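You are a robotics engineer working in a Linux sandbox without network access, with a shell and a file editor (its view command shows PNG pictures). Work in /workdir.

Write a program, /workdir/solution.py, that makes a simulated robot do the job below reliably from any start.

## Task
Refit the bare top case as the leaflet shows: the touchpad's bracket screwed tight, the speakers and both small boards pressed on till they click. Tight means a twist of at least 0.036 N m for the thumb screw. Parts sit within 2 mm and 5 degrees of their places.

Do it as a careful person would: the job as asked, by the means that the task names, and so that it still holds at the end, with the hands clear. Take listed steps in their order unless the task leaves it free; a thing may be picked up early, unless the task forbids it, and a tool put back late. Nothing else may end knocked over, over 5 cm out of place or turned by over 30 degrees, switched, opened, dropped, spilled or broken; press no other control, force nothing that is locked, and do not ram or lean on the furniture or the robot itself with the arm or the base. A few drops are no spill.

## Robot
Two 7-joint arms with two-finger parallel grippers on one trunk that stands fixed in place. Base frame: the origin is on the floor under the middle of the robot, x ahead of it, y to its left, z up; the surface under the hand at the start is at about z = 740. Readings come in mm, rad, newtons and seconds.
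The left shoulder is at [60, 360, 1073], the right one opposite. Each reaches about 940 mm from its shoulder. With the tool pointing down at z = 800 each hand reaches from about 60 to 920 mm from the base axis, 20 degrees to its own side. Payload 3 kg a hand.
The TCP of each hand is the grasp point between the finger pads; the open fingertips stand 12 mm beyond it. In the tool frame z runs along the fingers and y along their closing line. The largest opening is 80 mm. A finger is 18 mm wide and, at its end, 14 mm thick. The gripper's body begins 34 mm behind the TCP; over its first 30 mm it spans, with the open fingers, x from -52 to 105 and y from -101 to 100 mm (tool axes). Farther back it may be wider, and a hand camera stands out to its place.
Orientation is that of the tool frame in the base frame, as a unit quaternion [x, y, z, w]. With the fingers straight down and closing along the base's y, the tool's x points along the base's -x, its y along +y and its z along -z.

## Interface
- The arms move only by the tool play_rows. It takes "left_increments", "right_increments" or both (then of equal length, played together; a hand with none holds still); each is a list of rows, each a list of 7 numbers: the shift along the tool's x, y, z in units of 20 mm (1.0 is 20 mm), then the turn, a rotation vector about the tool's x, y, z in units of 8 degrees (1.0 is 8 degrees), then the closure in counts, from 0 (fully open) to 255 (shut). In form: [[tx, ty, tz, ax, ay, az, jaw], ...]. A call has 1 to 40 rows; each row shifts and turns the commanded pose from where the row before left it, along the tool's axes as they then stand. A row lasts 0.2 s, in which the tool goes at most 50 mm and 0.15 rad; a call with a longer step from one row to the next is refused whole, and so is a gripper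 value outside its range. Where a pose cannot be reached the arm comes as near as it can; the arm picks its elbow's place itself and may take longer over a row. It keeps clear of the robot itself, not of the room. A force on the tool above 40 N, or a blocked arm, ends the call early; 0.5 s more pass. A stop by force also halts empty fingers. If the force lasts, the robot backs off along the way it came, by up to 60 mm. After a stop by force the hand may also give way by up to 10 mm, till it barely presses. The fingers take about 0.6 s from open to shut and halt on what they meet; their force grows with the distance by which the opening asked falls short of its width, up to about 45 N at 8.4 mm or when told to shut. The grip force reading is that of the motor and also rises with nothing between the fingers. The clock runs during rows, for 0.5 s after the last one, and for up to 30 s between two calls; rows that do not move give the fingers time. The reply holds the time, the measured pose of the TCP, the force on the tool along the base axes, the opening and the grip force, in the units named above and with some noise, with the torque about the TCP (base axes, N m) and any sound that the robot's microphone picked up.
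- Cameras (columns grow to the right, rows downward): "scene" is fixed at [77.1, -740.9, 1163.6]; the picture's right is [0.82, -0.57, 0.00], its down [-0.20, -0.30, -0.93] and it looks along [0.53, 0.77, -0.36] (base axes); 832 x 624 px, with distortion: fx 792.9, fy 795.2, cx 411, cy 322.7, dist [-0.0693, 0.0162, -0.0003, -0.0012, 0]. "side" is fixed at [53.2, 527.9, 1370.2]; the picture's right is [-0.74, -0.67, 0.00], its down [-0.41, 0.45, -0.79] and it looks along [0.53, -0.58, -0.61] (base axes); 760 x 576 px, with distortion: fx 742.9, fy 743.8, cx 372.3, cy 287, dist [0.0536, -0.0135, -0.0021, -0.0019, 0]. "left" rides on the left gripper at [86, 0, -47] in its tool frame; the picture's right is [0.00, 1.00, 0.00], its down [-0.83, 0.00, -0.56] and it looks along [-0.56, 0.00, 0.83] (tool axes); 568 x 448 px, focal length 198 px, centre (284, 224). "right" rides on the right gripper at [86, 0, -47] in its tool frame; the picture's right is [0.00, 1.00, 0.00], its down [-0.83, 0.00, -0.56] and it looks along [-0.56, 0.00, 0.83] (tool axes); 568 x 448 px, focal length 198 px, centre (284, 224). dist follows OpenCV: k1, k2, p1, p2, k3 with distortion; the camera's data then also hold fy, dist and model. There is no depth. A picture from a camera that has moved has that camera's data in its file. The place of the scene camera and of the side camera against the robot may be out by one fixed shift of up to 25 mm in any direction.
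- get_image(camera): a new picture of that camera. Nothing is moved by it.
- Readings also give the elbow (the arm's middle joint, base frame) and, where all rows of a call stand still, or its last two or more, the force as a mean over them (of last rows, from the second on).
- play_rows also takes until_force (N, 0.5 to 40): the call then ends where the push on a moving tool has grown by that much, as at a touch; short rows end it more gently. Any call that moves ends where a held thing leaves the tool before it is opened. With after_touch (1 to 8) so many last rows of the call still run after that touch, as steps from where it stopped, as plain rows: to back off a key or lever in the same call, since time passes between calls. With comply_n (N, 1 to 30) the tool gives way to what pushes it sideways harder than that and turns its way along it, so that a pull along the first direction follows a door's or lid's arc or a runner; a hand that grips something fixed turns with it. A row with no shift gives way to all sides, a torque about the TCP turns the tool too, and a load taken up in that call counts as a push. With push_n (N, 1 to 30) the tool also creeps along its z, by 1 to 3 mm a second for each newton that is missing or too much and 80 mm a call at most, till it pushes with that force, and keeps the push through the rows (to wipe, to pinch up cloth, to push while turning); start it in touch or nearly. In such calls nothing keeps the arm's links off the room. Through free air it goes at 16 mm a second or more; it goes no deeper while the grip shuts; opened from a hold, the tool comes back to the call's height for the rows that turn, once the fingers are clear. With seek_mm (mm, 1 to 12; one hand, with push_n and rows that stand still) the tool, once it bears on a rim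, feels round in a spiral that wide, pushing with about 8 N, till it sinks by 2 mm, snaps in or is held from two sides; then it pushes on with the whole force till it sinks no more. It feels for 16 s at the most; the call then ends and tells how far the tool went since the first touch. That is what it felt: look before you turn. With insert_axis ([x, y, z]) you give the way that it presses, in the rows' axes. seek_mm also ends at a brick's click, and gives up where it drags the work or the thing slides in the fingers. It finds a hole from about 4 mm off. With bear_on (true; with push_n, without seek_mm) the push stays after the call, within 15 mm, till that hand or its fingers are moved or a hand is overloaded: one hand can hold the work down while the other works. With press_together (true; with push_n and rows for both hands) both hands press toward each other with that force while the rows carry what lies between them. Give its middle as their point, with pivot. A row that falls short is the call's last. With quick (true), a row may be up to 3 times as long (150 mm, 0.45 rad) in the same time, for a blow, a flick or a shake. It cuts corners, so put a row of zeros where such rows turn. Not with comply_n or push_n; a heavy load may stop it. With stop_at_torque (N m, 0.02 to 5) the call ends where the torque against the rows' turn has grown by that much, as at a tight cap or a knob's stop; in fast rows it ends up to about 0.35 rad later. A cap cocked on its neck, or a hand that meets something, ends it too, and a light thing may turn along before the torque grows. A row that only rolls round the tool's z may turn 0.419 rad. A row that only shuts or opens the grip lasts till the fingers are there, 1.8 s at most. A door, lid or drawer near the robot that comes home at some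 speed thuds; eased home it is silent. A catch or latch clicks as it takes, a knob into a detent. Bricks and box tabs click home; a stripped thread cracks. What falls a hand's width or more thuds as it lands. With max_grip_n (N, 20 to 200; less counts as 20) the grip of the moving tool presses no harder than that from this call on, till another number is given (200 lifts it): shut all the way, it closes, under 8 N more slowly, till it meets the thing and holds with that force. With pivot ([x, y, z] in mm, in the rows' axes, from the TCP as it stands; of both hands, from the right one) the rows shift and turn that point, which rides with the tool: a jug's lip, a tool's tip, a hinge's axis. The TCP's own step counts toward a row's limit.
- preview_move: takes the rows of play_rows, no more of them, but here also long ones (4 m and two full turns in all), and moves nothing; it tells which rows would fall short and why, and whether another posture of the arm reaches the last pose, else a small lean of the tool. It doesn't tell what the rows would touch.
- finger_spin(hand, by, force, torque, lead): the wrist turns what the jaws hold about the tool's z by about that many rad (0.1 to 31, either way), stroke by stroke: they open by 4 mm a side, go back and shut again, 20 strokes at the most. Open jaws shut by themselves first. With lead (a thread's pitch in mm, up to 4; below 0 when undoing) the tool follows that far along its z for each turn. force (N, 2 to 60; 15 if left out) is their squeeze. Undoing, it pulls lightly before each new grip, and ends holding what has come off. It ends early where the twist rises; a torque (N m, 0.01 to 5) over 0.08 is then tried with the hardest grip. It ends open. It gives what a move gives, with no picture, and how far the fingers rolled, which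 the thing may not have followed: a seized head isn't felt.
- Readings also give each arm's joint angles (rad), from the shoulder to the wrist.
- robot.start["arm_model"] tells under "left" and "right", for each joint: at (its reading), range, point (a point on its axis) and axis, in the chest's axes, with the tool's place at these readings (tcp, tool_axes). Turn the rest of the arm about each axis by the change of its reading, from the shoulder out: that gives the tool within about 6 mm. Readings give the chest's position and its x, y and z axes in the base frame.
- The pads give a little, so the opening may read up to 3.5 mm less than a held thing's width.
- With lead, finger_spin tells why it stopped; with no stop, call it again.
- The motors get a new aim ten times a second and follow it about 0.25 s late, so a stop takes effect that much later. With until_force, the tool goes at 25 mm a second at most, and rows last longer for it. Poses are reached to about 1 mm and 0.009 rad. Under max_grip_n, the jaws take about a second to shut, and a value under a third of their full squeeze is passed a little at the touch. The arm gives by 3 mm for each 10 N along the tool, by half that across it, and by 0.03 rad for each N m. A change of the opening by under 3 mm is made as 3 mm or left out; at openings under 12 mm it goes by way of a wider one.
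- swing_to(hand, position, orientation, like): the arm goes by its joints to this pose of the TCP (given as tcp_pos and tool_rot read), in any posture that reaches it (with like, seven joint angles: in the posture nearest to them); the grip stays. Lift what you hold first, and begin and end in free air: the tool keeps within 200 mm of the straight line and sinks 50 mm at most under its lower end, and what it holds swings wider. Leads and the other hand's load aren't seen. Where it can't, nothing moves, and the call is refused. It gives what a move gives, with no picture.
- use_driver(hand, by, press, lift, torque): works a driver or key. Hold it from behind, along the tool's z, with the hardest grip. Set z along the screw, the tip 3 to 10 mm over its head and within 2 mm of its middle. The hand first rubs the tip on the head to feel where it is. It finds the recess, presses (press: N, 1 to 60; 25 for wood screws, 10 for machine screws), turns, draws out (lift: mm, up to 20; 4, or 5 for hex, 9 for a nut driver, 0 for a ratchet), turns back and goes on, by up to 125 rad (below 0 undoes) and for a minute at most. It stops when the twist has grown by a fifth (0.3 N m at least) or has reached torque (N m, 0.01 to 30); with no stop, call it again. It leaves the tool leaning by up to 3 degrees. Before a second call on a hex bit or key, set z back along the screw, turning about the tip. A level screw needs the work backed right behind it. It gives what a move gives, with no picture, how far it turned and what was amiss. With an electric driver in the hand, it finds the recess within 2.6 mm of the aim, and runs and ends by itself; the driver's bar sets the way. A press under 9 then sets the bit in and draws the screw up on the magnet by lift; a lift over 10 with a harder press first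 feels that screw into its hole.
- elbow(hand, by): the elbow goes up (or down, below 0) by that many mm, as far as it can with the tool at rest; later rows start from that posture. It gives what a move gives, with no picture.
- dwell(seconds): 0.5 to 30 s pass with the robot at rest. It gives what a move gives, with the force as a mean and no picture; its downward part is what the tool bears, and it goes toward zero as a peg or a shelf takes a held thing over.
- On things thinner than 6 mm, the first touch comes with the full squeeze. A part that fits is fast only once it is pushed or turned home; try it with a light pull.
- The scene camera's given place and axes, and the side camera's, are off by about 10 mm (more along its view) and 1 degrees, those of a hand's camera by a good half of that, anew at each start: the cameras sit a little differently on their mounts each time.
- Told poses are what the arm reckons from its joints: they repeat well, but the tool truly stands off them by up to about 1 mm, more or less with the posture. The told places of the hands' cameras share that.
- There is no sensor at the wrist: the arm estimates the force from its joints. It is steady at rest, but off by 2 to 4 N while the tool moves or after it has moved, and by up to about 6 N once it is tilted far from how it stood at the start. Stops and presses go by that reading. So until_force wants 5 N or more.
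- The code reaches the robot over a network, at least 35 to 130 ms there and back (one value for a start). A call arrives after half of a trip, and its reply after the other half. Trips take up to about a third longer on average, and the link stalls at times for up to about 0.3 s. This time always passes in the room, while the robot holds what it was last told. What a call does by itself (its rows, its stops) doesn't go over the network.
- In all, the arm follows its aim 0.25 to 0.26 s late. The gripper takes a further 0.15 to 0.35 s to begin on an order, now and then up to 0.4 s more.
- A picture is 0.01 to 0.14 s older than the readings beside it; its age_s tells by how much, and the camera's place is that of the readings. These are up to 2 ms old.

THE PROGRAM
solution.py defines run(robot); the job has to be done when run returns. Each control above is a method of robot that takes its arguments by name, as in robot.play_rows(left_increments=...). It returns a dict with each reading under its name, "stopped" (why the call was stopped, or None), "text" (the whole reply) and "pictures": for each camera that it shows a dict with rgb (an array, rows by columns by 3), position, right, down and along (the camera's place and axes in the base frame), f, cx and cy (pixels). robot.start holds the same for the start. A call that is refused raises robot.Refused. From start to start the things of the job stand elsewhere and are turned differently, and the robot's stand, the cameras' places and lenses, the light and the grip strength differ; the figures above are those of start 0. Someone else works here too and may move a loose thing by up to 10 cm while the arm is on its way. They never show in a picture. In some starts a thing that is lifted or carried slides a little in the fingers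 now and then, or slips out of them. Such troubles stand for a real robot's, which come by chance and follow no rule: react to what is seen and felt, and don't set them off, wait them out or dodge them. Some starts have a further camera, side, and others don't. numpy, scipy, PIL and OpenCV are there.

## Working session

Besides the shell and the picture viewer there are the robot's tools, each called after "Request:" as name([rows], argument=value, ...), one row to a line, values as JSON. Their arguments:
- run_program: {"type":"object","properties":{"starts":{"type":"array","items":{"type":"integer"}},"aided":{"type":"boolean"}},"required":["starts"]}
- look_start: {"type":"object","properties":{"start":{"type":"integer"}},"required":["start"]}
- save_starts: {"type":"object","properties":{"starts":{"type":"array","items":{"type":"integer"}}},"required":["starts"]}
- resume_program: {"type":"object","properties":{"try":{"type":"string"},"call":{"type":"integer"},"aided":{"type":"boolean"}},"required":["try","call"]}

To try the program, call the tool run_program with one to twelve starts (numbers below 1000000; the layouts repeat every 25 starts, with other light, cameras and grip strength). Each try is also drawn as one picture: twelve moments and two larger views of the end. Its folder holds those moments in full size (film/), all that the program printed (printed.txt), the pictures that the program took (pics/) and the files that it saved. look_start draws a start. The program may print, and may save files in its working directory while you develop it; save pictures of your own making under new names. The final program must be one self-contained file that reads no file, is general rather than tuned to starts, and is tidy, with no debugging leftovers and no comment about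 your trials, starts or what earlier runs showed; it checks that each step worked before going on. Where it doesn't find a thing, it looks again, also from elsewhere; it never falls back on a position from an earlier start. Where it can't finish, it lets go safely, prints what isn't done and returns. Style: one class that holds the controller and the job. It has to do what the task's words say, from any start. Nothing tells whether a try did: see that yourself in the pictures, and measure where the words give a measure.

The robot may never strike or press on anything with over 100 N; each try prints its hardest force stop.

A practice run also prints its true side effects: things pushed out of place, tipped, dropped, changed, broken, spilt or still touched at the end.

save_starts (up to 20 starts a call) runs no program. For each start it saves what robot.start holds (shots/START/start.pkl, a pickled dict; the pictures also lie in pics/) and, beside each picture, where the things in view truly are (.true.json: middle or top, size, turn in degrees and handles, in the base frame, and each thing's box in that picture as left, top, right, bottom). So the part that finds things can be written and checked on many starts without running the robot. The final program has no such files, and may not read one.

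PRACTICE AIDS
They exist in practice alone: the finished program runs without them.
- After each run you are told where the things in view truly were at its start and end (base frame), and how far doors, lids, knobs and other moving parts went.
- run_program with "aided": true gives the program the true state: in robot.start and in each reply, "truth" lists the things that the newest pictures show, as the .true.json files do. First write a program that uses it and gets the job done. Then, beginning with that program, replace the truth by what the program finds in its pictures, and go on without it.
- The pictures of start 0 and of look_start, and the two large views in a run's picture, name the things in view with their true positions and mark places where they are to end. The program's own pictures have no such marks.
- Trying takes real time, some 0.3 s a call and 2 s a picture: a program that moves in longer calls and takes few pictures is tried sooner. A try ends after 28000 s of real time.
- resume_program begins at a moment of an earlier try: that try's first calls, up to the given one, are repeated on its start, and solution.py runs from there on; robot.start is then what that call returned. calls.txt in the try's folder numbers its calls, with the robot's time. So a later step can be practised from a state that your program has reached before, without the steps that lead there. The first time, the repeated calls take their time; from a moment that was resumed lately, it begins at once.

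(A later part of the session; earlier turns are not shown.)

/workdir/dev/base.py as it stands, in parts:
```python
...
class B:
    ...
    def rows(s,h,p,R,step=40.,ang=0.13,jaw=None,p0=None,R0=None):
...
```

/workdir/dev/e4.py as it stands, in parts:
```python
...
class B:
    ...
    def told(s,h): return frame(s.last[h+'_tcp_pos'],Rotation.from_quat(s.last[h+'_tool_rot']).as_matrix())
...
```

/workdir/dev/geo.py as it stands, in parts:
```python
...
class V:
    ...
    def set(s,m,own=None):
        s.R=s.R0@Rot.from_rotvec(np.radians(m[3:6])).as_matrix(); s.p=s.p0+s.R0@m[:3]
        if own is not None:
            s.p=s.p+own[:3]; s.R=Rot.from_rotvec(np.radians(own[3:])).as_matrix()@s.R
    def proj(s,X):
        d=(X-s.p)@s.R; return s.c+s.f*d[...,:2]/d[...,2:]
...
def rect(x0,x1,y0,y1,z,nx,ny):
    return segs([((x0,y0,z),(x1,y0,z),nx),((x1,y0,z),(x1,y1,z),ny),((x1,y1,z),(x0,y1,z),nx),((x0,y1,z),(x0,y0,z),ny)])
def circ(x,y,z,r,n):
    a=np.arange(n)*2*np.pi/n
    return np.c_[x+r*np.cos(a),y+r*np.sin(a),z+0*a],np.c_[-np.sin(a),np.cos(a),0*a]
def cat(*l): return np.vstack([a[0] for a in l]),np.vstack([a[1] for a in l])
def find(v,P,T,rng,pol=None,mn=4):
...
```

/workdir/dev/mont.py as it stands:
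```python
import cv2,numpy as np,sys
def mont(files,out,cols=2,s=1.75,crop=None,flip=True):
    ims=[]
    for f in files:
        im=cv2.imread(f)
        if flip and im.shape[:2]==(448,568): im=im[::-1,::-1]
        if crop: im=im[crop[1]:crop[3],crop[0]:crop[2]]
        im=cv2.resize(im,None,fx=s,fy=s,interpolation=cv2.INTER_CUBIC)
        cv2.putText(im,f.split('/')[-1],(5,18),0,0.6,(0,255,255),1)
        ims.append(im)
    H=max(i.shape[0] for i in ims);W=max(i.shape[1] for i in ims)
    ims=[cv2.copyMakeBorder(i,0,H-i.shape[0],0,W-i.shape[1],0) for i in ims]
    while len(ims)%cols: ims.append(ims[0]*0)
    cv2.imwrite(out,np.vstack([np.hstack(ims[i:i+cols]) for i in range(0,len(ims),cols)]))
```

View /workdir/start0/pics/000_scene.png

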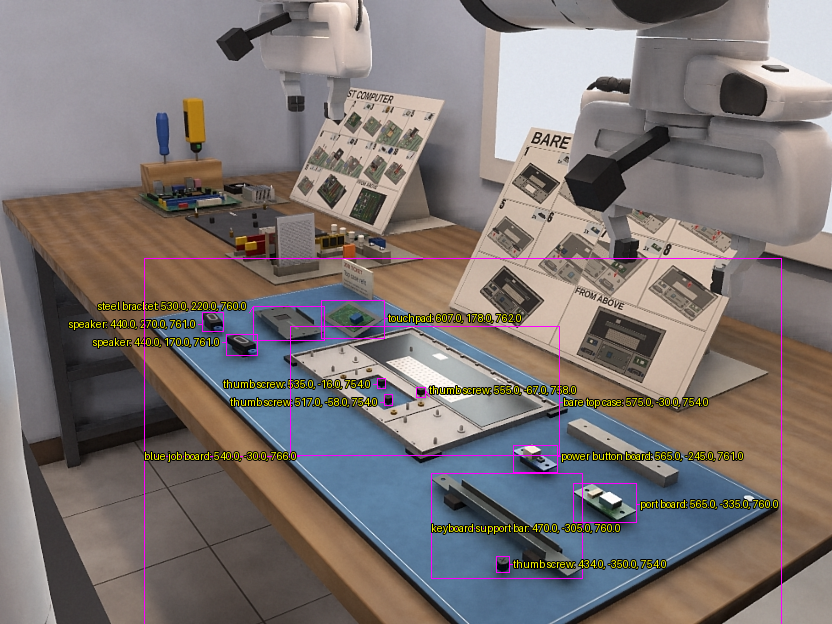

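```bash
cd /workdir; ls runs/007_start8 runs/007_start8/pics; cat runs/007_start8/printed.txt | head -40; cd dev; python3 -c "
from mont import *
import glob
fs=sorted(glob.glob('/workdir/runs/007_start8/pics/*.png'))
print(fs)
mont([f for f in fs if 'left' in f or 'right' in f][:24],'/workdir/pics/a.png',6,0.58)
"
```

```text
runs/007_start8:
K0_left.pkl
K0_right.pkl
K1_left.pkl
K1_right.pkl
K2_left.pkl
K2_right.pkl
K3_left.pkl
K3_right.pkl
K4_left.pkl
K4_right.pkl
O1_0.pkl
O1_1.pkl
O2_0.pkl
O2_1.pkl
O3_0.pkl
O3_1.pkl
O4_0.pkl
O4_1.pkl
O5_0.pkl
O5_1.pkl
S_left.pkl
S_right.pkl
calls.txt
film
film.png
pics
printed.txt
solution.py

runs/007_start8/pics:
000_left.json
000_left.png
000_right.json
000_right.png
000_scene.json
000_scene.png
000_side.json
000_side.png
002_left.json
002_left.png
003_right.json
003_right.png
005_right.json
005_right.png
008_right.json
008_right.png
010_right.json
010_right.png
012_right.json
012_right.png
015_right.json
015_right.png
017_right.json
017_right.png
019_right.json
019_right.png
023_right.json
023_right.png
025_right.json
025_right.png
029_right.json
029_right.png
031_right.json
031_right.png
035_left.json
035_left.png
037_left.json
037_left.png
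039_left.json
039_left.png
042_left.json
042_left.png
044_left.json
044_left.png
047_left.json
047_left.png
050_left.json
050_left.png
052_left.json
052_left.png
054_left.json
054_left.png
left [586. 310. 904.] rel yaw 50 stretch 500 err [-0.2  0.   0.6] [-0.1  0.1  0. ] [0.059, 0.302, 0.03, 2.082, 0.017, 1.018, 0.077] 2.0 None
right [ 586. -270.  904.] rel yaw -55 stretch 504 err [-0.  -0.4 -0.1] [0.  0.1 0.1] [0.08, 0.318, 0.08, 2.063, 0.019, 1.023, 0.145] 2.0 None
right [566.   0. 884.] rel yaw -80 stretch 580 err [-0.6  0.2 -0.3] [ 0.  -0.1  0.1] [0.391, 0.569, 0.22, 1.74, 0.03, 1.061, 0.571] 4.5 None
left [400. 430. 980.] rel yaw 13 stretch 283 err [ 0.1 -0.4 -0.5] [0.1 0.1 0.1] [-0.075, -0.496, -0.136, 2.82, -0.093, 0.815, -0.48] 4.5 None
right [575.  20. 827.] rel yaw -81 stretch 553 err [ 0.   0.2 -0.1] [-0.1  0.3  0. ] [0.504, 0.62, 0.138, 1.855, -0.124, 0.681, 0.716] 5.9 None
right [575.  20. 827.] rel yaw -21 stretch 553 err [-0.3  0.4  0. ] [-0.1 -0.2  0.1] [0.326, 0.644, 0.328, 1.852, -0.312, 0.695, -0.213] 8.4 None
right [575.  20. 827.] rel yaw 39 stretch 553 err [ 0.  -0.4 -0.4] [-0.1  0.1  0.3] [0.154, 0.696, 0.517, 1.838, -0.492, 0.74, -1.155] 10.8 None
right [575. -30. 802.] rel yaw 12 stretch 504 err [-0.1  0.  -1. ] [ 0.  -0.1  0.2] [-0.037, 0.682, 0.555, 2.059, -0.262, 0.384, -0.942] 12.7 None
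right [554.  87. 794.] rel yaw -45 stretch 583 err [-0.2  0.1 -0.9] [-0.1 -0.   0.2] [0.576, 0.756, 0.173, 1.721, -0.192, 0.682, 0.113] 15.0 None
right [510.  47. 794.] rel yaw -45 stretch 524 err [ 0.5 -0.1 -0.4] [ 0.  -0.1  0.1] [0.555, 0.618, 0.176, 1.981, -0.197, 0.557, 0.129] 16.2 None
right [ 491. -272.  834.] rel yaw -45 stretch 353 err [-0.1 -0.5 -1.2] [ 0.4 -0.1  0.4] [0.157, 0.178, 0.04, 2.599, -0.007, 0.361, -0.003] 18.7 None
right [ 491. -272.  794.] rel yaw -45 stretch 359 err [ 0.2 -0.2 -0.7] [ 0.2 -0.1  0.4] [0.164, 0.304, 0.031, 2.578, -0.024, 0.258, 0.009] 19.9 None
right [ 432. -284.  794.] rel yaw -45 stretch 300 err [ 0.5 -0.1 -0.9] [ 0.2 -0.1  0.4] [0.161, 0.211, 0.033, 2.765, -0.023, 0.162, 0.009] 21.1 None
right [ 625. -383.  825.] rel yaw -45 stretch 479 err [ 0.5 -0.2 -0.8] [0.  0.3 0.1] [0.005, 0.456, -0.045, 2.154, 0.04, 0.539, -0.03] 23.2 None
right [ 625. -383.  785.] rel yaw -45 stretch 484 err [ 0.8  0.1 -0.5] [0.  0.2 0.1] [0.002, 0.548, -0.04, 2.135, 0.045, 0.463, -0.033] 24.4 None
right [ 565. -381.  785.] rel yaw -45 stretch 425 err [ 0.9  0.1 -0.9] [-0.  -0.1  0.2] [0.003, 0.44, -0.038, 2.353, 0.047, 0.347, -0.035] 25.6 None
right [ 565. -381.  845.] rel yaw -45 stretch 418 err [ 0.2 -0.4 -0.6] [0.  0.  0.2] [0.012, 0.283, -0.051, 2.379, 0.03, 0.482, -0.024] 26.9 None
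left [566.  40. 884.] rel yaw 77 stretch 560 err [-0.2 -0.3 -0.1] [ 0.2  0.2 -0.1] [0.314, 0.518, 0.241, 1.827, 0.014, 1.04, 0.527] 29.7 None
right [ 400. -430.  980.] rel yaw -13 stretch 283 err [ 0.6 -0.5 -1.1] [ 0.2 -0.3  0. ] [-0.08, -0.494, -0.136, 2.822, -0.086, 0.806, -0.49] 29.7 None
left [575.  20. 827.] rel yaw 78 stretch 531 err [-0.3 -0.5 -0.4] [-0.2  0.2  0.1] [0.422, 0.567, 0.164, 1.955, -0.141, 0.63, 0.677] 31.1 None
left [575.  20. 827.] rel yaw 18 stretch 531 err [ 0.  -0.4 -0.3] [ 0.1  0.1 -0. ] [0.239, 0.597, 0.353, 1.946, -0.323, 0.656, -0.253] 33.7 None
left [575.  20. 827.] rel yaw -42 stretch 531 err [ 0.  -0.6 -0.6] [ 0.1 -0.1  0. ] [0.065, 0.648, 0.538, 1.934, -0.506, 0.696, -1.185] 36.2 None
left [575.  70. 802.] rel yaw -16 stretch 486 err [ 0.3 -0.2 -0.3] [ 0.  -0.2  0. ] [-0.134, 0.651, 0.581, 2.129, -0.262, 0.365, -0.998] 38.0 None
left [720. 165. 860.] rel yaw -22 stretch 600 err [ 0.   0.3 -0.8] [-0.2  0.2 -0.2] [-0.049, 0.724, 0.396, 1.63, -0.34, 0.857, -0.974] 39.9 None
left [720. 165. 820.] rel yaw -22 stretch 602 err [ 0.4 -0.5  0.3] [-0.2 -0.  -0.2] [-0.03, 0.792, 0.37, 1.62, -0.367, 0.798, -0.96] 41.0 None
left [715. 205. 820.] rel yaw -25 stretch 587 err [ 0.5  0.1 -0.5] [-0.2 -0.  -0.2] [-0.094, 0.754, 0.368, 1.693, -0.361, 0.761, -1.011] 42.3 None
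left [676. 110. 799.] rel yaw 45 stretch 580 err [ 0.4 -0.4 -0.7] [0.  0.  0.1] [0.232, 0.738, 0.166, 1.733, -0.178, 0.684, 0.11] 45.0 None
left [620. 133. 799.] rel yaw 45 stretch 521 err [ 0.1  0.1 -0.6] [-0.  -0.1 -0.1] [0.211, 0.6, 0.169, 1.995, -0.182, 0.557, 0.12] 46.2 None
left [620. 133. 859.] rel yaw 45 stretch 516 err [ 0.4 -0.5 -1. ] [ 0.   0.  -0.1] [0.192, 0.476, 0.197, 2.012, -0.145, 0.665, 0.096] 47.5 None
['/workdir/runs/007_start8/pics/000_left.png', '/workdir/runs/007_start8/pics/000_right.png', '/workdir/runs/007_start8/pics/000_scene.png', '/workdir/runs/007_start8/pics/000_side.png', '/workdir/runs/007_start8/pics/002_left.png', '/workdir/runs/007_start8/pics/003_right.png', '/workdir/runs/007_start8/pics/005_right.png', '/workdir/runs/007_start8/pics/008_right.png', '/workdir/runs/007_start8/pics/010_right.png', '/workdir/runs/007_start8/pics/012_right.png', '/workdir/runs/007_start8/pics/015_right.png', '/workdir/runs/007_start8/pics/017_right.png', '/workdir/runs/007_start8/pics/019_right.png', '/workdir/runs/007_start8/pics/023_right.png', '/workdir/runs/007_start8/pics/025_right.png', '/workdir/runs/007_start8/pics/029_right.png', '/workdir/runs/007_start8/pics/031_right.png', '/workdir/runs/007_start8/pics/035_left.png', '/workdir/runs/007_start8/pics/037_left.png', '/workdir/runs/007_start8/pics/039_left.png', '/workdir/runs/007_start8/pics/042_left.png', '/workdir/runs/007_start8/pics/044_left.png', '/workdir/runs/007_start8/pics/047_left.png', '/workdir/runs/007_start8/pics/050_left.png', '/workdir/runs/007_start8/pics/052_left.png', '/workdir/runs/007_start8/pics/054_left.png']
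```

View /workdir/pics/a.png

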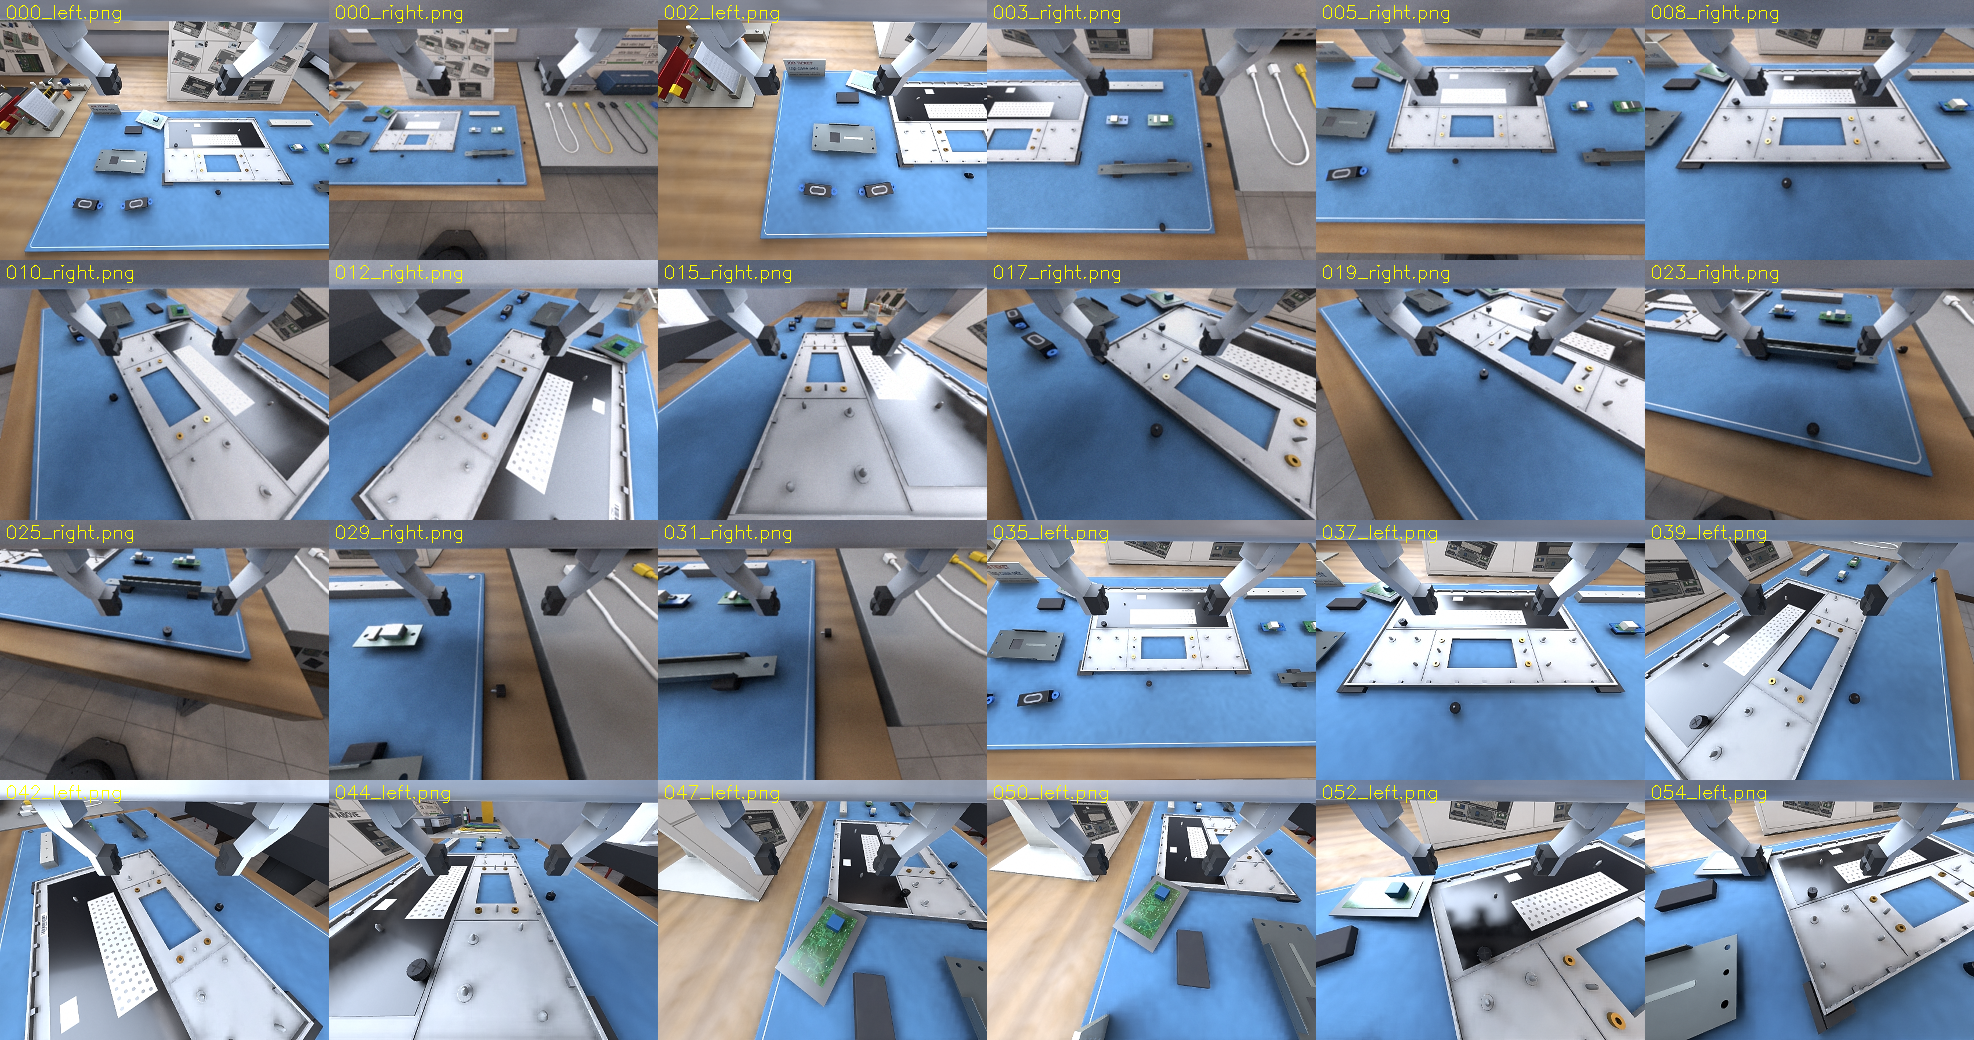

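```bash
cd /workdir/dev; cat > ba2.py <<'EOF'
from geo import *
import sys,glob,json
np.set_printoptions(suppress=True,linewidth=200)
CAM=np.array([86.,0,-47]); al=np.array([-0.5623,0,0.8269]); al/=np.linalg.norm(al)
RC=np.c_[[0,1,0],np.cross(al,[0,1,0]),al]
g=dict(dx0=-8.09,dx1=79.98,dy=131.05,dz=.5,lx0=-1.37,lx1=34.32,ly=68.17,ly1=65.63,lz=.91,sx0=60.17,sx1=73.16,sy0=33.92,sy1=52.57,wx0=-72.45,wx1=-27.74,wy=41.39,bx0=-68.1,bx1=-32.1,by=54.46,bz=2.7,br=3.5,gx=3.58,gdx=6.51,gy=61.49,gdy=7.6,gs=-1.83,gr=1.39,ox=93.6,oy=143.6,oz=3.7)
def model(g):
    L=[rect(g['dx0'],g['dx1'],-g['dy'],g['dy'],g['dz'],30,60),rect(g['lx0'],g['lx1'],-g['ly'],g['ly1'],g['lz'],15,40),rect(g['sx0'],g['sx1'],g['sy0'],g['sy1'],g['lz'],5,6),rect(g['wx0'],g['wx1'],-g['wy'],g['wy'],0,15,25)]
    L+=[circ(x,y,g['bz'],g['br'],16) for x in(g['bx0'],g['bx1']) for y in(-g['by'],g['by'])]
    L+=[circ(g['gx']+i*g['gdx'],g['gy']-j*g['gdy']+(i%2)*g['gs'],g['lz'],g['gr'],4) for i in range(5) for j in range(17)]
    L+=[rect(-g['ox'],g['ox'],-g['oy'],g['oy'],g['oz'],30,50)]
    pol=np.concatenate([np.full(len(l[0]),p) for l,p in zip(L,[-1,1,1,-1,0,0,0,0]+[-1]*85+[1])])
    grp=np.concatenate([np.full(len(l[0]),p) for l,p in zip(L,[0,1,2,3,4,4,4,4]+[5]*85+[6])])
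    return *cat(*L),pol,grp
P0,T0,pol,grp=model(g)
def load(f,base):
    v=V(f); d=pickle.load(open(f,'rb')); v.told=d['told']; v.truth=d['truth']; v.width=d['width']
    Rt=v.told[:3,:3]@RC; pt=v.told[:3,3]+v.told[:3,:3]@CAM
    v.diff=np.r_[v.p0-pt,Rot.from_matrix(v.R0@Rt.T).as_rotvec(degrees=True)]
    if base=='tool': v.R0,v.p0=Rt,pt
    return v
def casec(s):
    t=json.load(open(sorted(glob.glob(f'/workdir/shots/{s%25}/pics/*.true.json'))[0]))['things']
    b=[x for x in t if x['name']=='steel bracket'][0]['centre']; return np.array([b[0]+45,b[1]-250,752.])
def solve(vs,C,sched=((14,0),(10,0),(6,0),(4,0),(2.5,1),(1.5,1),(1.2,1))):
    x=np.zeros(9+6*len(vs))
    def apply(x):
        for v,o in zip(vs,x[9:].reshape(-1,6)): v.set(x[:6],o)
        return P0+C+x[6:9]
    for it,(rng,own) in enumerate(sched):
        P=apply(x); obs=[]
        for v in vs:
            q,n,ok,b=find(v,P,T0,rng,pol)
            if rng>3: ok&=np.isin(grp,[0,1,3,6])
            out=np.c_[T0[:,1],-T0[:,0],0*T0[:,0]]; face=((v.p-P)*out).sum(1)
            ok&=~((grp==3)&(face<0))&~(((grp==4)|(grp==6))&(face>0))
            obs.append((q[ok],n[ok],ok))
        free=np.arange(len(x) if own else 9)
        def res(y):
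            xx=x.copy(); xx[free]=y; P=apply(xx)
            return np.concatenate([((v.proj(P[ok])-q)*n).sum(1) for v,(q,n,ok) in zip(vs,obs)]),np.r_[(xx[9:].reshape(-1,6)/[.3,.3,.3,.03,.03,.03]).ravel(),xx[:6]*0.02,xx[6:9]*(1 if rng>3 else .05)]
        for k in range(3):
            y=x[free]; r,pr=res(y); J=[]
            for i in range(len(y)):
                d=y.copy(); d[i]+=1e-3; r2,p2=res(d); J.append(np.r_[r2-r,p2-pr]/1e-3)
            J=np.array(J).T; sc=max(0.25,rng/4); w=np.r_[1/(1+(r/sc)**2),np.ones(len(pr))]
            x[free]-=np.linalg.solve(J.T@(J*w[:,None])+1e-6*np.eye(len(y)),J.T@(w*np.r_[r,pr]))
    apply(x)
    return x,r
if __name__=='__main__':
  out={}
  for s in (1,4,8,10,11,15,18,21):
    for h in('right','left'):
      for base in('tool','cam'):
        vs=[load(f'/workdir/runs/007_start{s}/{n}_{h}.pkl',base) for n in('S','K0','K1','K2','K3','K4')]
        x,r=solve(vs,casec(s)); o=x[9:].reshape(-1,6); out[s,h,base]=x
        print(s,h,base,len(r),round(np.median(np.abs(r)),2),np.round(x[:9],2),'own',np.round(np.sqrt((o**2).mean(0)),2), 'diff',np.round(np.abs([v.diff for v in vs]).max(0),2) if base=='tool' else '')
  pickle.dump(out,open('ba2.pkl','wb'))
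EOF
time python3 ba2.py
```

```text
1 right tool 2763 0.26 [ 1.55  2.71  4.05 -0.13  0.13 -0.19  0.01  0.23 -0.58] own [0.08 0.1  0.12 0.01 0.01 0.01] diff [0.29 1.   0.83 0.1  0.11 0.15]
1 right cam 2758 0.24 [ 1.56  2.43  3.45 -0.13  0.16 -0.12  0.01 -0.48 -0.78] own [0.06 0.09 0.13 0.01 0.01 0.01] diff 
1 left tool 2171 0.46 [-10.37   2.68   4.34   1.25   1.54  -0.25  -3.1    2.18   1.23] own [0.18 0.09 0.36 0.01 0.01 0.01] diff [1.17 2.19 0.89 0.07 0.05 0.05]
1 left cam 2153 0.44 [-9.1   5.13  1.13  1.54  1.43 -0.2  -2.02  1.41  5.28] own [0.06 0.09 0.28 0.01 0.01 0.  ] diff 
4 right tool 3884 0.14 [-0.78  2.41 -7.7  -0.12 -0.58  0.32 -0.22 -0.16  0.25] own [0.1  0.17 0.2  0.01 0.01 0.01] diff [0.42 0.51 0.53 0.09 0.09 0.12]
4 right cam 3886 0.14 [-0.8   1.91 -7.72 -0.1  -0.61  0.3  -0.27 -0.12 -0.33] own [0.07 0.05 0.09 0.   0.01 0.  ] diff 
4 left tool 3616 0.16 [-9.3   0.81 -1.38  0.65 -0.85 -0.05 -0.24 -0.76 -1.27] own [0.11 0.22 0.25 0.01 0.01 0.01] diff [1.53 0.6  0.87 0.1  0.08 0.1 ]
4 left cam 3622 0.16 [-9.25  0.06 -0.97  0.62 -0.84 -0.04 -1.36 -0.04 -1.58] own [0.14 0.19 0.18 0.01 0.01 0.01] diff 
8 right tool 3478 0.2 [ 1.83  4.8  -2.87  0.29  0.22  0.03  1.   -0.98  0.17] own [0.09 0.07 0.11 0.01 0.01 0.  ] diff [0.71 0.64 0.83 0.09 0.09 0.08]
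8 right cam 3480 0.2 [ 1.63  4.6  -2.97  0.29  0.24 -0.01  0.67 -0.74 -0.32] own [0.18 0.13 0.16 0.   0.01 0.01] diff 
8 left tool 3475 0.15 [ 4.44  4.99  1.93 -0.29 -0.64  0.04  0.35  0.03 -0.19] own [0.12 0.05 0.21 0.01 0.01 0.01] diff [1.6  0.47 0.85 0.07 0.1  0.09]
8 left cam 3479 0.15 [ 4.95  5.71  0.33 -0.27 -0.67  0.06 -0.69  0.62  1.98] own [0.06 0.12 0.19 0.01 0.01 0.01] diff 
10 right tool 3033 0.18 [-2.48  2.11  3.59 -0.14 -0.18 -0.49 -0.09  0.16 -0.  ] own [0.13 0.06 0.13 0.   0.01 0.01] diff [0.38 0.63 0.67 0.08 0.15 0.14]
10 right cam 3031 0.17 [-2.48  1.78  3.85 -0.05 -0.12 -0.52 -0.15  0.16 -0.92] own [0.02 0.03 0.06 0.   0.   0.  ] diff 
10 left tool 3659 0.18 [ 0.16  5.63 -4.09 -0.04 -0.1   0.05 -0.33 -0.44  0.31] own [0.14 0.08 0.08 0.01 0.   0.01] diff [1.68 0.74 0.92 0.12 0.13 0.17]
10 left cam 3663 0.17 [ 0.04  4.85 -2.98 -0.   -0.1  -0.02 -1.77 -0.91 -0.35] own [0.08 0.1  0.04 0.01 0.   0.  ] diff 
11 right tool 3807 0.16 [-3.47  0.65 -1.87 -0.65 -0.15  0.27 -0.2   0.05  0.26] own [0.13 0.1  0.08 0.01 0.01 0.01] diff [0.51 0.48 0.73 0.14 0.15 0.16]
11 right cam 3809 0.15 [-3.57  0.79 -1.89 -0.55 -0.13  0.21  0.21  0.42  0.19] own [0.17 0.16 0.16 0.01 0.01 0.01] diff 
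11 left tool 3648 0.17 [-5.18 -1.73 -4.38  0.12  0.06 -0.5   0.46  0.6  -0.14] own [0.08 0.1  0.13 0.01 0.01 0.  ] diff [0.9  1.4  0.69 0.12 0.12 0.05]
11 left cam 3645 0.18 [-5.01 -2.64 -3.76  0.1   0.04 -0.55  1.1   1.94 -0.6 ] own [0.12 0.1  0.16 0.01 0.01 0.  ] diff 
15 right tool 3475 0.17 [ 1.28 -2.24  5.26  0.19  0.16 -0.16  0.13 -0.12 -0.46] own [0.14 0.16 0.14 0.01 0.01 0.01] diff [0.68 0.3  0.47 0.06 0.09 0.2 ]
15 right cam 3473 0.17 [ 1.34 -2.37  5.26  0.18  0.11 -0.07  0.46 -0.11 -0.74] own [0.14 0.09 0.07 0.01 0.   0.  ] diff 
15 left tool 3774 0.15 [ 2.94 -2.16 -2.46 -0.35  0.06 -0.33  0.15  0.39 -0.59] own [0.09 0.07 0.09 0.01 0.01 0.01] diff [1.23 1.07 0.75 0.05 0.05 0.13]
15 left cam 3773 0.15 [ 3.02 -2.23 -2.43 -0.32 -0.02 -0.28  1.06  1.18 -0.03] own [0.06 0.07 0.07 0.01 0.01 0.01] diff 
18 right tool 3422 0.16 [-0.22 -2.16 11.91  0.09  0.54  0.41 -0.62  0.58 -1.44] own [0.08 0.16 0.14 0.01 0.01 0.01] diff [0.57 0.85 0.84 0.14 0.1  0.12]
18 right cam 3420 0.15 [-0.35 -2.11 11.51  0.15  0.56  0.35 -0.32  0.85 -1.72] own [0.11 0.02 0.12 0.   0.   0.  ] diff 
18 left tool 3751 0.14 [-1.2  -0.45  4.43 -0.96  0.71  0.14 -0.39 -0.58 -0.22] own [0.12 0.08 0.05 0.01 0.   0.01] diff [0.53 2.28 0.92 0.16 0.09 0.26]
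18 left cam 3753 0.14 [-1.17 -1.37  4.71 -1.01  0.72  0.04 -0.44  1.79 -0.25] own [0.15 0.14 0.12 0.01 0.01 0.  ] diff 
21 right tool 3309 0.14 [ 4.59 -4.47 -1.96  0.42 -0.18  0.28  0.1   0.35  0.76] own [0.08 0.07 0.08 0.01 0.01 0.01] diff [0.4  0.46 0.59 0.14 0.09 0.19]
21 right cam 3314 0.13 [ 5.04 -5.1  -0.97  0.44 -0.29  0.34 -0.46  0.69 -0.9 ] own [0.1  0.11 0.14 0.01 0.01 0.01] diff 
21 left tool 3774 0.14 [  1.48   3.58 -11.02   0.05  -0.41   0.11   0.08   0.11   0.43] own [0.21 0.07 0.16 0.01 0.01 0.01] diff [1.44 1.49 0.73 0.09 0.07 0.13]
21 left cam 3769 0.14 [ 1.24  2.38 -9.95 -0.   -0.43  0.17 -1.39 -0.8  -0.51] own [0.11 0.16 0.08 0.01 0.01 0.  ] diff 
real	0m9.790s
user	0m16.932s
sys	0m0.124s
```

```bash
cd /workdir; python3 -c "
import json,glob,pickle
t=json.load(open(sorted(glob.glob('shots/13/pics/*.true.json'))[0]))
for x in t['things'][:14]: print(x)
d=pickle.load(open('runs/007_start8/O1_0.pkl','rb')); print(d['truth'][:3]); p=d['pictures']['left']; print({k:v for k,v in p.items() if k!='rgb'})
"; head -c 1500 runs/007_start8/calls.txt
```

```text
{'name': 'touchpad', 'centre': [740.0, 189.0, 755.0], 'size': [92.0, 52.0, 15.0], 'yaw': -64.0, 'tilt': 0, 'foot_top_z': [748.0, 763.0], 'box': [297, 184, 361, 231]}
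{'name': 'steel bracket', 'centre': [580.0, 220.0, 760.0], 'size': [122.0, 54.0, 8.0], 'yaw': -93.0, 'tilt': 0, 'foot_top_z': [756.0, 764.0], 'box': [318, 57, 437, 120]}
{'name': 'keyboard support bar', 'centre': [520.0, -305.0, 760.0], 'size': [170.0, 16.0, 8.0], 'yaw': -88.0, 'tilt': 0, 'foot_top_z': [756.0, 764.0]}
{'name': 'thumb screw', 'centre': [473.0, -127.0, 754.0], 'size': [10.0, 10.0, 11.0], 'yaw': 141.0, 'tilt': 0, 'foot_top_z': [748.0, 759.0]}
{'name': 'thumb screw', 'centre': [651.0, -416.0, 754.0], 'size': [10.0, 10.0, 11.0], 'yaw': -167.0, 'tilt': 0, 'foot_top_z': [748.0, 759.0]}
{'name': 'thumb screw', 'centre': [480.0, -95.0, 754.0], 'size': [10.0, 10.0, 11.0], 'yaw': -169.0, 'tilt': 0, 'foot_top_z': [748.0, 759.0]}
{'name': 'thumb screw', 'centre': [460.0, -344.0, 754.0], 'size': [10.0, 10.0, 11.0], 'yaw': -25.0, 'tilt': 0, 'foot_top_z': [748.0, 759.0]}
{'name': 'speaker', 'centre': [490.0, 170.0, 761.0], 'size': [65.0, 17.0, 10.0], 'yaw': -82.0, 'tilt': 0, 'foot_top_z': [756.0, 765.0]}
{'name': 'speaker', 'centre': [490.0, 270.0, 761.0], 'size': [65.0, 17.0, 10.0], 'yaw': -96.0, 'tilt': 0, 'foot_top_z': [756.0, 765.0]}
{'name': 'power button board', 'centre': [615.0, -245.0, 760.0], 'size': [44.0, 18.0, 9.0], 'yaw': -90.0, 'tilt': 0, 'foot_top_z': [756.0, 765.0], 'box': [0, 116, 18, 132]}
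{'name': 'port board', 'centre': [615.0, -335.0, 760.0], 'size': [52.0, 24.0, 9.0], 'yaw': -90.0, 'tilt': 0, 'foot_top_z': [756.0, 765.0]}
{'name': 'bare top case', 'centre': [625.0, -30.0, 754.0], 'size': [287.0, 187.0, 13.0], 'yaw': -90.0, 'tilt': 0, 'foot_top_z': [748.0, 761.0], 'box': [0, 33, 282, 199]}
{'name': 'blue job board', 'centre': [590.0, -30.0, 766.0], 'size': [780.0, 340.0, 53.0], 'yaw': -90.0, 'tilt': 0, 'foot_top_z': [740.0, 793.0], 'box': [0, 0, 531, 225]}
{'name': 'top case leaflet', 'centre': [914.0, -47.0, 873.0], 'size': [420.0, 193.0, 265.0], 'yaw': -94.0, 'tilt': 0, 'foot_top_z': [740.0, 1005.0], 'box': [0, 238, 318, 444]}
[{'name': 'touchpad', 'centre': [715.0, 205.0, 760.0], 'size': [92.0, 52.0, 15.0], 'yaw': 64.0, 'tilt': 5, 'foot_top_z': [747.0, 772.0]}, {'name': 'steel bracket', 'centre': [580.0, 270.0, 760.0], 'size': [122.0, 54.0, 8.0], 'yaw': -93.0, 'tilt': 0, 'foot_top_z': [756.0, 764.0]}, {'name': 'keyboard support bar', 'centre': [520.0, -255.0, 760.0], 'size': [170.0, 16.0, 8.0], 'yaw': -88.0, 'tilt': 0, 'foot_top_z': [756.0, 764.0]}]
{'position': array([709.1, 250.6, 867.3]), 'right': array([ 9.936e-01,  1.134e-01, -1.000e-04]), 'down': array([ 0.0937, -0.8207,  0.5637]), 'along': array([ 0.0638, -0.56  , -0.826 ]), 'f': 198.5, 'cx': 284.0, 'cy': 224.0, 'age_s': 0.109}
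1 2.0 s play_rows
2 2.1 s get_image
3 2.1 s get_image
4 4.5 s play_rows
5 4.5 s get_image
6 5.9 s play_rows
7 6.0 s get_image
8 8.4 s play_rows
9 8.5 s get_image
10 10.8 s play_rows
11 10.9 s get_image
12 12.7 s play_rows
13 12.8 s get_image
14 15.0 s play_rows
15 15.0 s get_image
16 16.2 s play_rows
17 16.3 s get_image
18 18.7 s play_rows
19 19.9 s play_rows
20 19.9 s get_image
21 21.1 s play_rows
22 21.2 s get_image
23 23.2 s play_rows
24 24.4 s play_rows
25 24.4 s get_image
26 25.6 s play_rows
27 25.7 s get_image
28 26.9 s play_rows
29 29.7 s play_rows
30 29.8 s get_image
31 31.1 s play_rows
32 31.2 s get_image
33 33.7 s play_rows
34 33.8 s get_image
35 36.2 s play_rows
36 36.2 s get_image
37 38.0 s play_rows
38 38.1 s get_image
39 39.9 s play_rows
40 41.0 s play_rows
41 41.1 s get_image
42 42.3 s play_rows
43 42.4 s get_image
44 45.0 s play_rows
45 45.0 s get_image
46 46.2 s play_rows
47 46.3 s get_image
48 47.5 s play_rows
```

```bash
cd /workdir/dev; cat > core.py <<'EOF'
import math, pickle, time
import numpy as np, cv2
from scipy.spatial.transform import Rotation
SIDE={'left':1,'right':-1}
CAM=np.array([86.,0,-47]); TIP=12.3
def turn(*v): return Rotation.from_rotvec(np.radians(v)).as_matrix()
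def frame(p,R=np.eye(3)):
    T=np.eye(4); T[:3,:3]=R; T[:3,3]=p; return T
DOWN=np.diag([-1.,1,-1])
def tool(yaw,lean=0): return turn(0,0,yaw)@turn(0,lean,0)@DOWN
def up(T,d): return frame([0,0,d])@T
def split(h,T):
    q=Rotation.from_matrix(T[:3,:3]@DOWN).as_quat()
    yaw=math.degrees(2*math.atan2(q[2],q[3]))
    mid=math.degrees(math.atan2(T[1,3]-360*SIDE[h],T[0,3]-60))-45*SIDE[h]
    yaw=mid+(yaw-mid+180)%360-180
    return yaw,Rotation.from_matrix(turn(0,0,-yaw)@T[:3,:3]@DOWN).as_rotvec(degrees=True),yaw-mid
def stretch(h,T):
    d=T[:3,3]-207*T[:3,2]-[60,360*SIDE[h],1073]; a=d@T[:3,2]
    return math.hypot(a,np.linalg.norm(d-a*T[:3,2])-88)
LOG=open('log.txt','w')
def log(*a): print(*a,file=LOG,flush=True)
class B:
    def __init__(s,robot):
        s.r=robot; s.last=robot.start; s.cmd={h:s.told(h) for h in SIDE}; s.jaw={h:int(round(255*max(0,1-s.last[h+'_grip_width']/79.8))) for h in SIDE}
    def told(s,h): return frame(s.last[h+'_tcp_pos'],Rotation.from_quat(s.last[h+'_tool_rot']).as_matrix())
    def need(s,h,A,B,v):
        ya,ta,_=split(h,A); yb,tb,_=split(h,B)
        return max(np.linalg.norm(B[:3,3]-A[:3,3])/v,math.hypot(yb-ya,np.linalg.norm(tb-ta))/7.8)
    def path(s,h,A,B,us):
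        ya,ta,_=split(h,A); yb,tb,_=split(h,B)
        return [frame(A[:3,3]+u*(B[:3,3]-A[:3,3]),turn(0,0,ya+u*(yb-ya))@turn(*(ta+u*(tb-ta)))@DOWN) for u in us]
    def say(s,h,tag=''):
        L=s.last; M=s.told(h); T=s.cmd[h]; e=M[:3,3]-T[:3,3]; er=Rotation.from_matrix(M[:3,:3]@T[:3,:3].T).as_rotvec(degrees=True)
        extra=[l for l in L['text'].split('\n') if not l.startswith(('left_','right_','t:','chest','truth'))]
        log(f"{tag:10s}",h[0],L['t'],np.round(M[:3,3],1),'yaw',round(split(h,M)[0],1),'e',np.round(e,1),np.round(er,1),'F',L.get(h+'_mean force',L[h+'_ft_force']),'T',L[h+'_ft_torque'],'w',L[h+'_grip_width'],L[h+'_gripper_force'],' | '.join(extra)[:600])
    def go(s,v=45,still=0,tag='go',opt={},**goal):
        n=max(1,math.ceil(max(s.need(h,s.cmd[h],T,v) for h,T in goal.items())+0.3))
        us=[*(np.arange(1,n+1)/(n+0.3)),1]+[1]*still; rows={}
        for h,T in goal.items():
            A=s.cmd[h]; rows[h]=[]
            for Q in s.path(h,A,T,us):
                D=np.linalg.inv(A)@Q; A=Q
                rows[h].append([*map(float,np.round(D[:3,3]/20,6)),*map(float,np.round(Rotation.from_matrix(D[:3,:3]).as_rotvec(degrees=True)/8,6)),s.jaw[h]])
            s.cmd[h]=T
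        for i in range(0,len(us),40):
            s.last=s.r.play_rows(**{h+'_increments':r[i:i+40] for h,r in rows.items()},**opt)
            if s.last['stopped']: break
        for h,T in goal.items():
            s.say(h,tag); M=s.told(h)
            if s.last['stopped'] or np.linalg.norm(M[:3,3]-T[:3,3])>3: s.cmd[h]=M
    def exact(s,h,T,tag='exact'):
        s.go(**{h:T},still=2,tag=tag)
        for i in range(2):
            e=T[:3,3]-s.told(h)[:3,3]
            if np.linalg.norm(e[:2])<0.3: break
            s.go(**{h:frame(e)@s.cmd[h]},still=1,tag=tag+'+')
    def still(s,h,n=3,tag='still',**opt):
        s.last=s.r.play_rows(**{h+'_increments':[[0,0,0,0,0,0,s.jaw[h]]]*n},**opt); s.say(h,tag)
    def grip(s,h,w,n=3,**opt):
        s.jaw[h]=int(round(255*(1-w/80))); s.still(h,n,'grip',**opt)
    def down(s,h,d,f=5,v=3):
        s.go(**{h:up(s.cmd[h],-d)},v=v,tag='down',opt=dict(until_force=f))
    def pic(s,h,name):
        r=s.r.get_image(camera=h); p=r['pictures'][h]
        pickle.dump({'pictures':{h:p},'told':s.told(h) if h in SIDE else None,'width':s.last.get(h+'_grip_width'),'truth':r.get('truth')},open(name+'.pkl','wb'))
        cv2.imwrite(name+'.png',p['rgb'][:,:,::-1])
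        return r.get('truth')
    def truth(s,name,near=None):
        tr=s.r.get_image(camera='scene')['truth']
        out=[t for t in tr if t['name']==name and (near is None or np.linalg.norm(np.array(t['centre'][:2])-near[:2])<25)]
        log('   TRUTH',[(t['name'],t['centre'],t['yaw'],t['tilt'],t['foot_top_z']) for t in out]); return out
PARK={h:frame([400,430*SIDE[h],980],tool(-20*SIDE[h])) for h in SIDE}
def casec(tr):
    b=[t for t in tr if t['name']=='steel bracket'][0]['centre']; return np.array([b[0]+45,b[1]-250,752.])
EOF
cat > e5.py <<'EOF'
def run(robot):
    b=B(robot); tr=robot.start['truth']; C=casec(tr)
    def get(n): return [t for t in tr if t['name']==n]
    def carry(h,t,off,tipz,gy,w,dest,dz,tag,press=0):
        psi=t['yaw']+90; p=np.array(t['centre'],float); p[2]=tipz+TIP
        G=frame(p+turn(0,0,psi)@[*off,0],tool(psi+gy))
        b.jaw[h]=int(255*(1-(w+14)/80))
        b.go(**{h:up(G,50)}); b.exact(h,up(G,12)); b.go(**{h:up(b.cmd[h],-12)},v=6,still=1); b.pic(h,tag+'0')
        b.grip(h,0,4); b.go(**{h:up(b.cmd[h],35)},v=15); 
        D=frame([C[0]+dest[0]+off[0],C[1]+dest[1]+off[1],p[2]+dz],tool(gy))
        b.go(**{h:up(D,35)}); b.exact(h,up(D,10)); b.pic(h,tag+'1')
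        b.down(h,14); b.pic(h,tag+'2')
        if press:
            b.still(h,10,'press',push_n=10); b.still(h,10,'press',push_n=press); b.go(**{h:b.told(h)},tag='x') if 0 else None
        b.grip(h,w+8,3); b.cmd[h]=b.cmd[h] if not press else b.told(h)
        b.go(**{h:up(b.cmd[h],35)},v=15); b.pic(h,tag+'3'); b.truth(t['name'])
    b.go(right=PARK['right'])
    carry('left',get('touchpad')[0],(0,18),757.5,-90,14,(-50.1,0),0,'pad')
    carry('left',get('steel bracket')[0],(0,0),758.5,-90,54,(-50.1,0),-1.3,'br')
    b.go(left=PARK['left'])
    h='right'
    for k,(t,hole) in enumerate(zip(get('thumb screw')[:1],[(-68.1,-54.5)])):
        p=np.array(t['centre'],float); p[2]=755.6+TIP
        G=frame(p,tool(0)); b.jaw[h]=int(255*(1-26/80))
        b.go(**{h:up(G,50)}); b.exact(h,up(G,12)); b.go(**{h:up(b.cmd[h],-12)},v=6,still=1); b.pic(h,'s0')
        b.grip(h,0,4); b.go(**{h:up(b.cmd[h],35)},v=15); b.pic(h,'s1')
        D=frame([C[0]+hole[0],C[1]+hole[1],p[2]+6.7],tool(0))
        b.go(**{h:up(D,35)}); b.exact(h,up(D,6)); b.pic(h,'s2'); b.down(h,12); b.pic(h,'s3')
        for by in(1.,3.,10.,31.,31.):
            b.last=robot.finger_spin(hand=h,by=by,force=15,torque=0.05,lead=0.45); b.say(h,'spin'); log(b.last[h+'_joint angles']); b.truth('thumb screw',D[:3,3])
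        b.pic(h,'s4')
        b.cmd[h]=b.told(h); b.jaw[h]=int(255*(1-b.last[h+'_grip_width']/80)); b.go(**{h:up(b.cmd[h],35)},v=15); b.pic(h,'s5')
    carry('right',get('port board')[0],(0,-7.5),759.5,90,13,(-31,-105),-2.5,'port',25)
    carry('right',get('power button board')[0],(0,4.5),759.5,90,13,(-31,105),-2.5,'pow',25)
    carry('right',get('keyboard support bar')[0],(0,0),758.5,90,16,(46,0),-3.5,'bar')
    b.go(right=PARK['right'])
    carry('left',get('speaker')[0],(0,0),759.5,-90,16.5,(-70,105),-2.5,'spk',25)
    b.go(left=PARK['left'])
EOF
cat core.py e5.py > ../solution.py
```

```text
(no output)
```

Request:
run_program(starts=[13], aided=true)

```text
start 13: the program ran to its end; ended at 398 s after 149 calls; force stops 0; side effects: none; picture: runs/008_start13/film.png
truly, at the start (base frame, mm): touchpad middle [740.0, 189.0, 755.0], turned -64.0 degrees; steel bracket middle [580.0, 220.0, 760.0], turned -93.0 degrees; keyboard support bar middle [520.0, -305.0, 760.0], turned -88.0 degrees; thumb screw middle [473.0, -127.0, 754.0], turned 141.0 degrees; thumb screw middle [651.0, -416.0, 754.0], turned -167.0 degrees; thumb screw middle [480.0, -95.0, 754.0], turned -169.0 degrees; thumb screw middle [460.0, -344.0, 754.0], turned -25.0 degrees; speaker middle [490.0, 170.0, 761.0], turned -82.0 degrees; speaker middle [490.0, 270.0, 761.0], turned -96.0 degrees; power button board middle [615.0, -245.0, 760.0], turned -90.0 degrees; port board middle [615.0, -335.0, 760.0], turned -90.0 degrees; bare top case middle [625.0, -30.0, 754.0], turned -90.0 degrees; blue job board middle [590.0, -30.0, 766.0], turned -90.0 degrees; top case leaflet middle [914.0, -47.0, 873.0], turned -94.0 degrees; data lead middle [627.0, -600.0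, 743.0]; test drive middle [715.0, 460.0, 794.0], turned -90.0 degrees
truly, at the end (base frame, mm): touchpad middle [575.0, -30.0, 756.0], turned -90.0 degrees; steel bracket middle [575.0, -30.0, 759.0], turned -90.0 degrees; keyboard support bar middle [672.0, -30.0, 757.0], turned -90.0 degrees; thumb screw middle [558.0, -84.0, 758.0], turned 148.0 degrees; thumb screw middle [651.0, -416.0, 754.0], turned -167.0 degrees; thumb screw middle [483.0, -102.0, 753.0], turned -167.0 degrees; thumb screw middle [460.0, -344.0, 754.0], turned -25.0 degrees; speaker middle [557.0, 75.0, 758.0], turned -90.0 degrees; speaker middle [490.0, 270.0, 761.0], turned -96.0 degrees; power button board middle [595.0, 75.0, 758.0], turned -90.0 degrees; port board middle [595.0, -135.0, 758.0], turned -90.0 degrees; test drive middle [715.0, 460.0, 794.0], turned -90.0 degrees; data lead middle [627.0, -600.0, 743.0]; graphics card middle [733.0, 515.0, 775.0], turned 0.0 degrees; memory module middle [735.0, 567.0, 760.0], turned -90.0 degrees; memory module middle [735.0, 610.0, 760.0], turned -90.0 degrees
```

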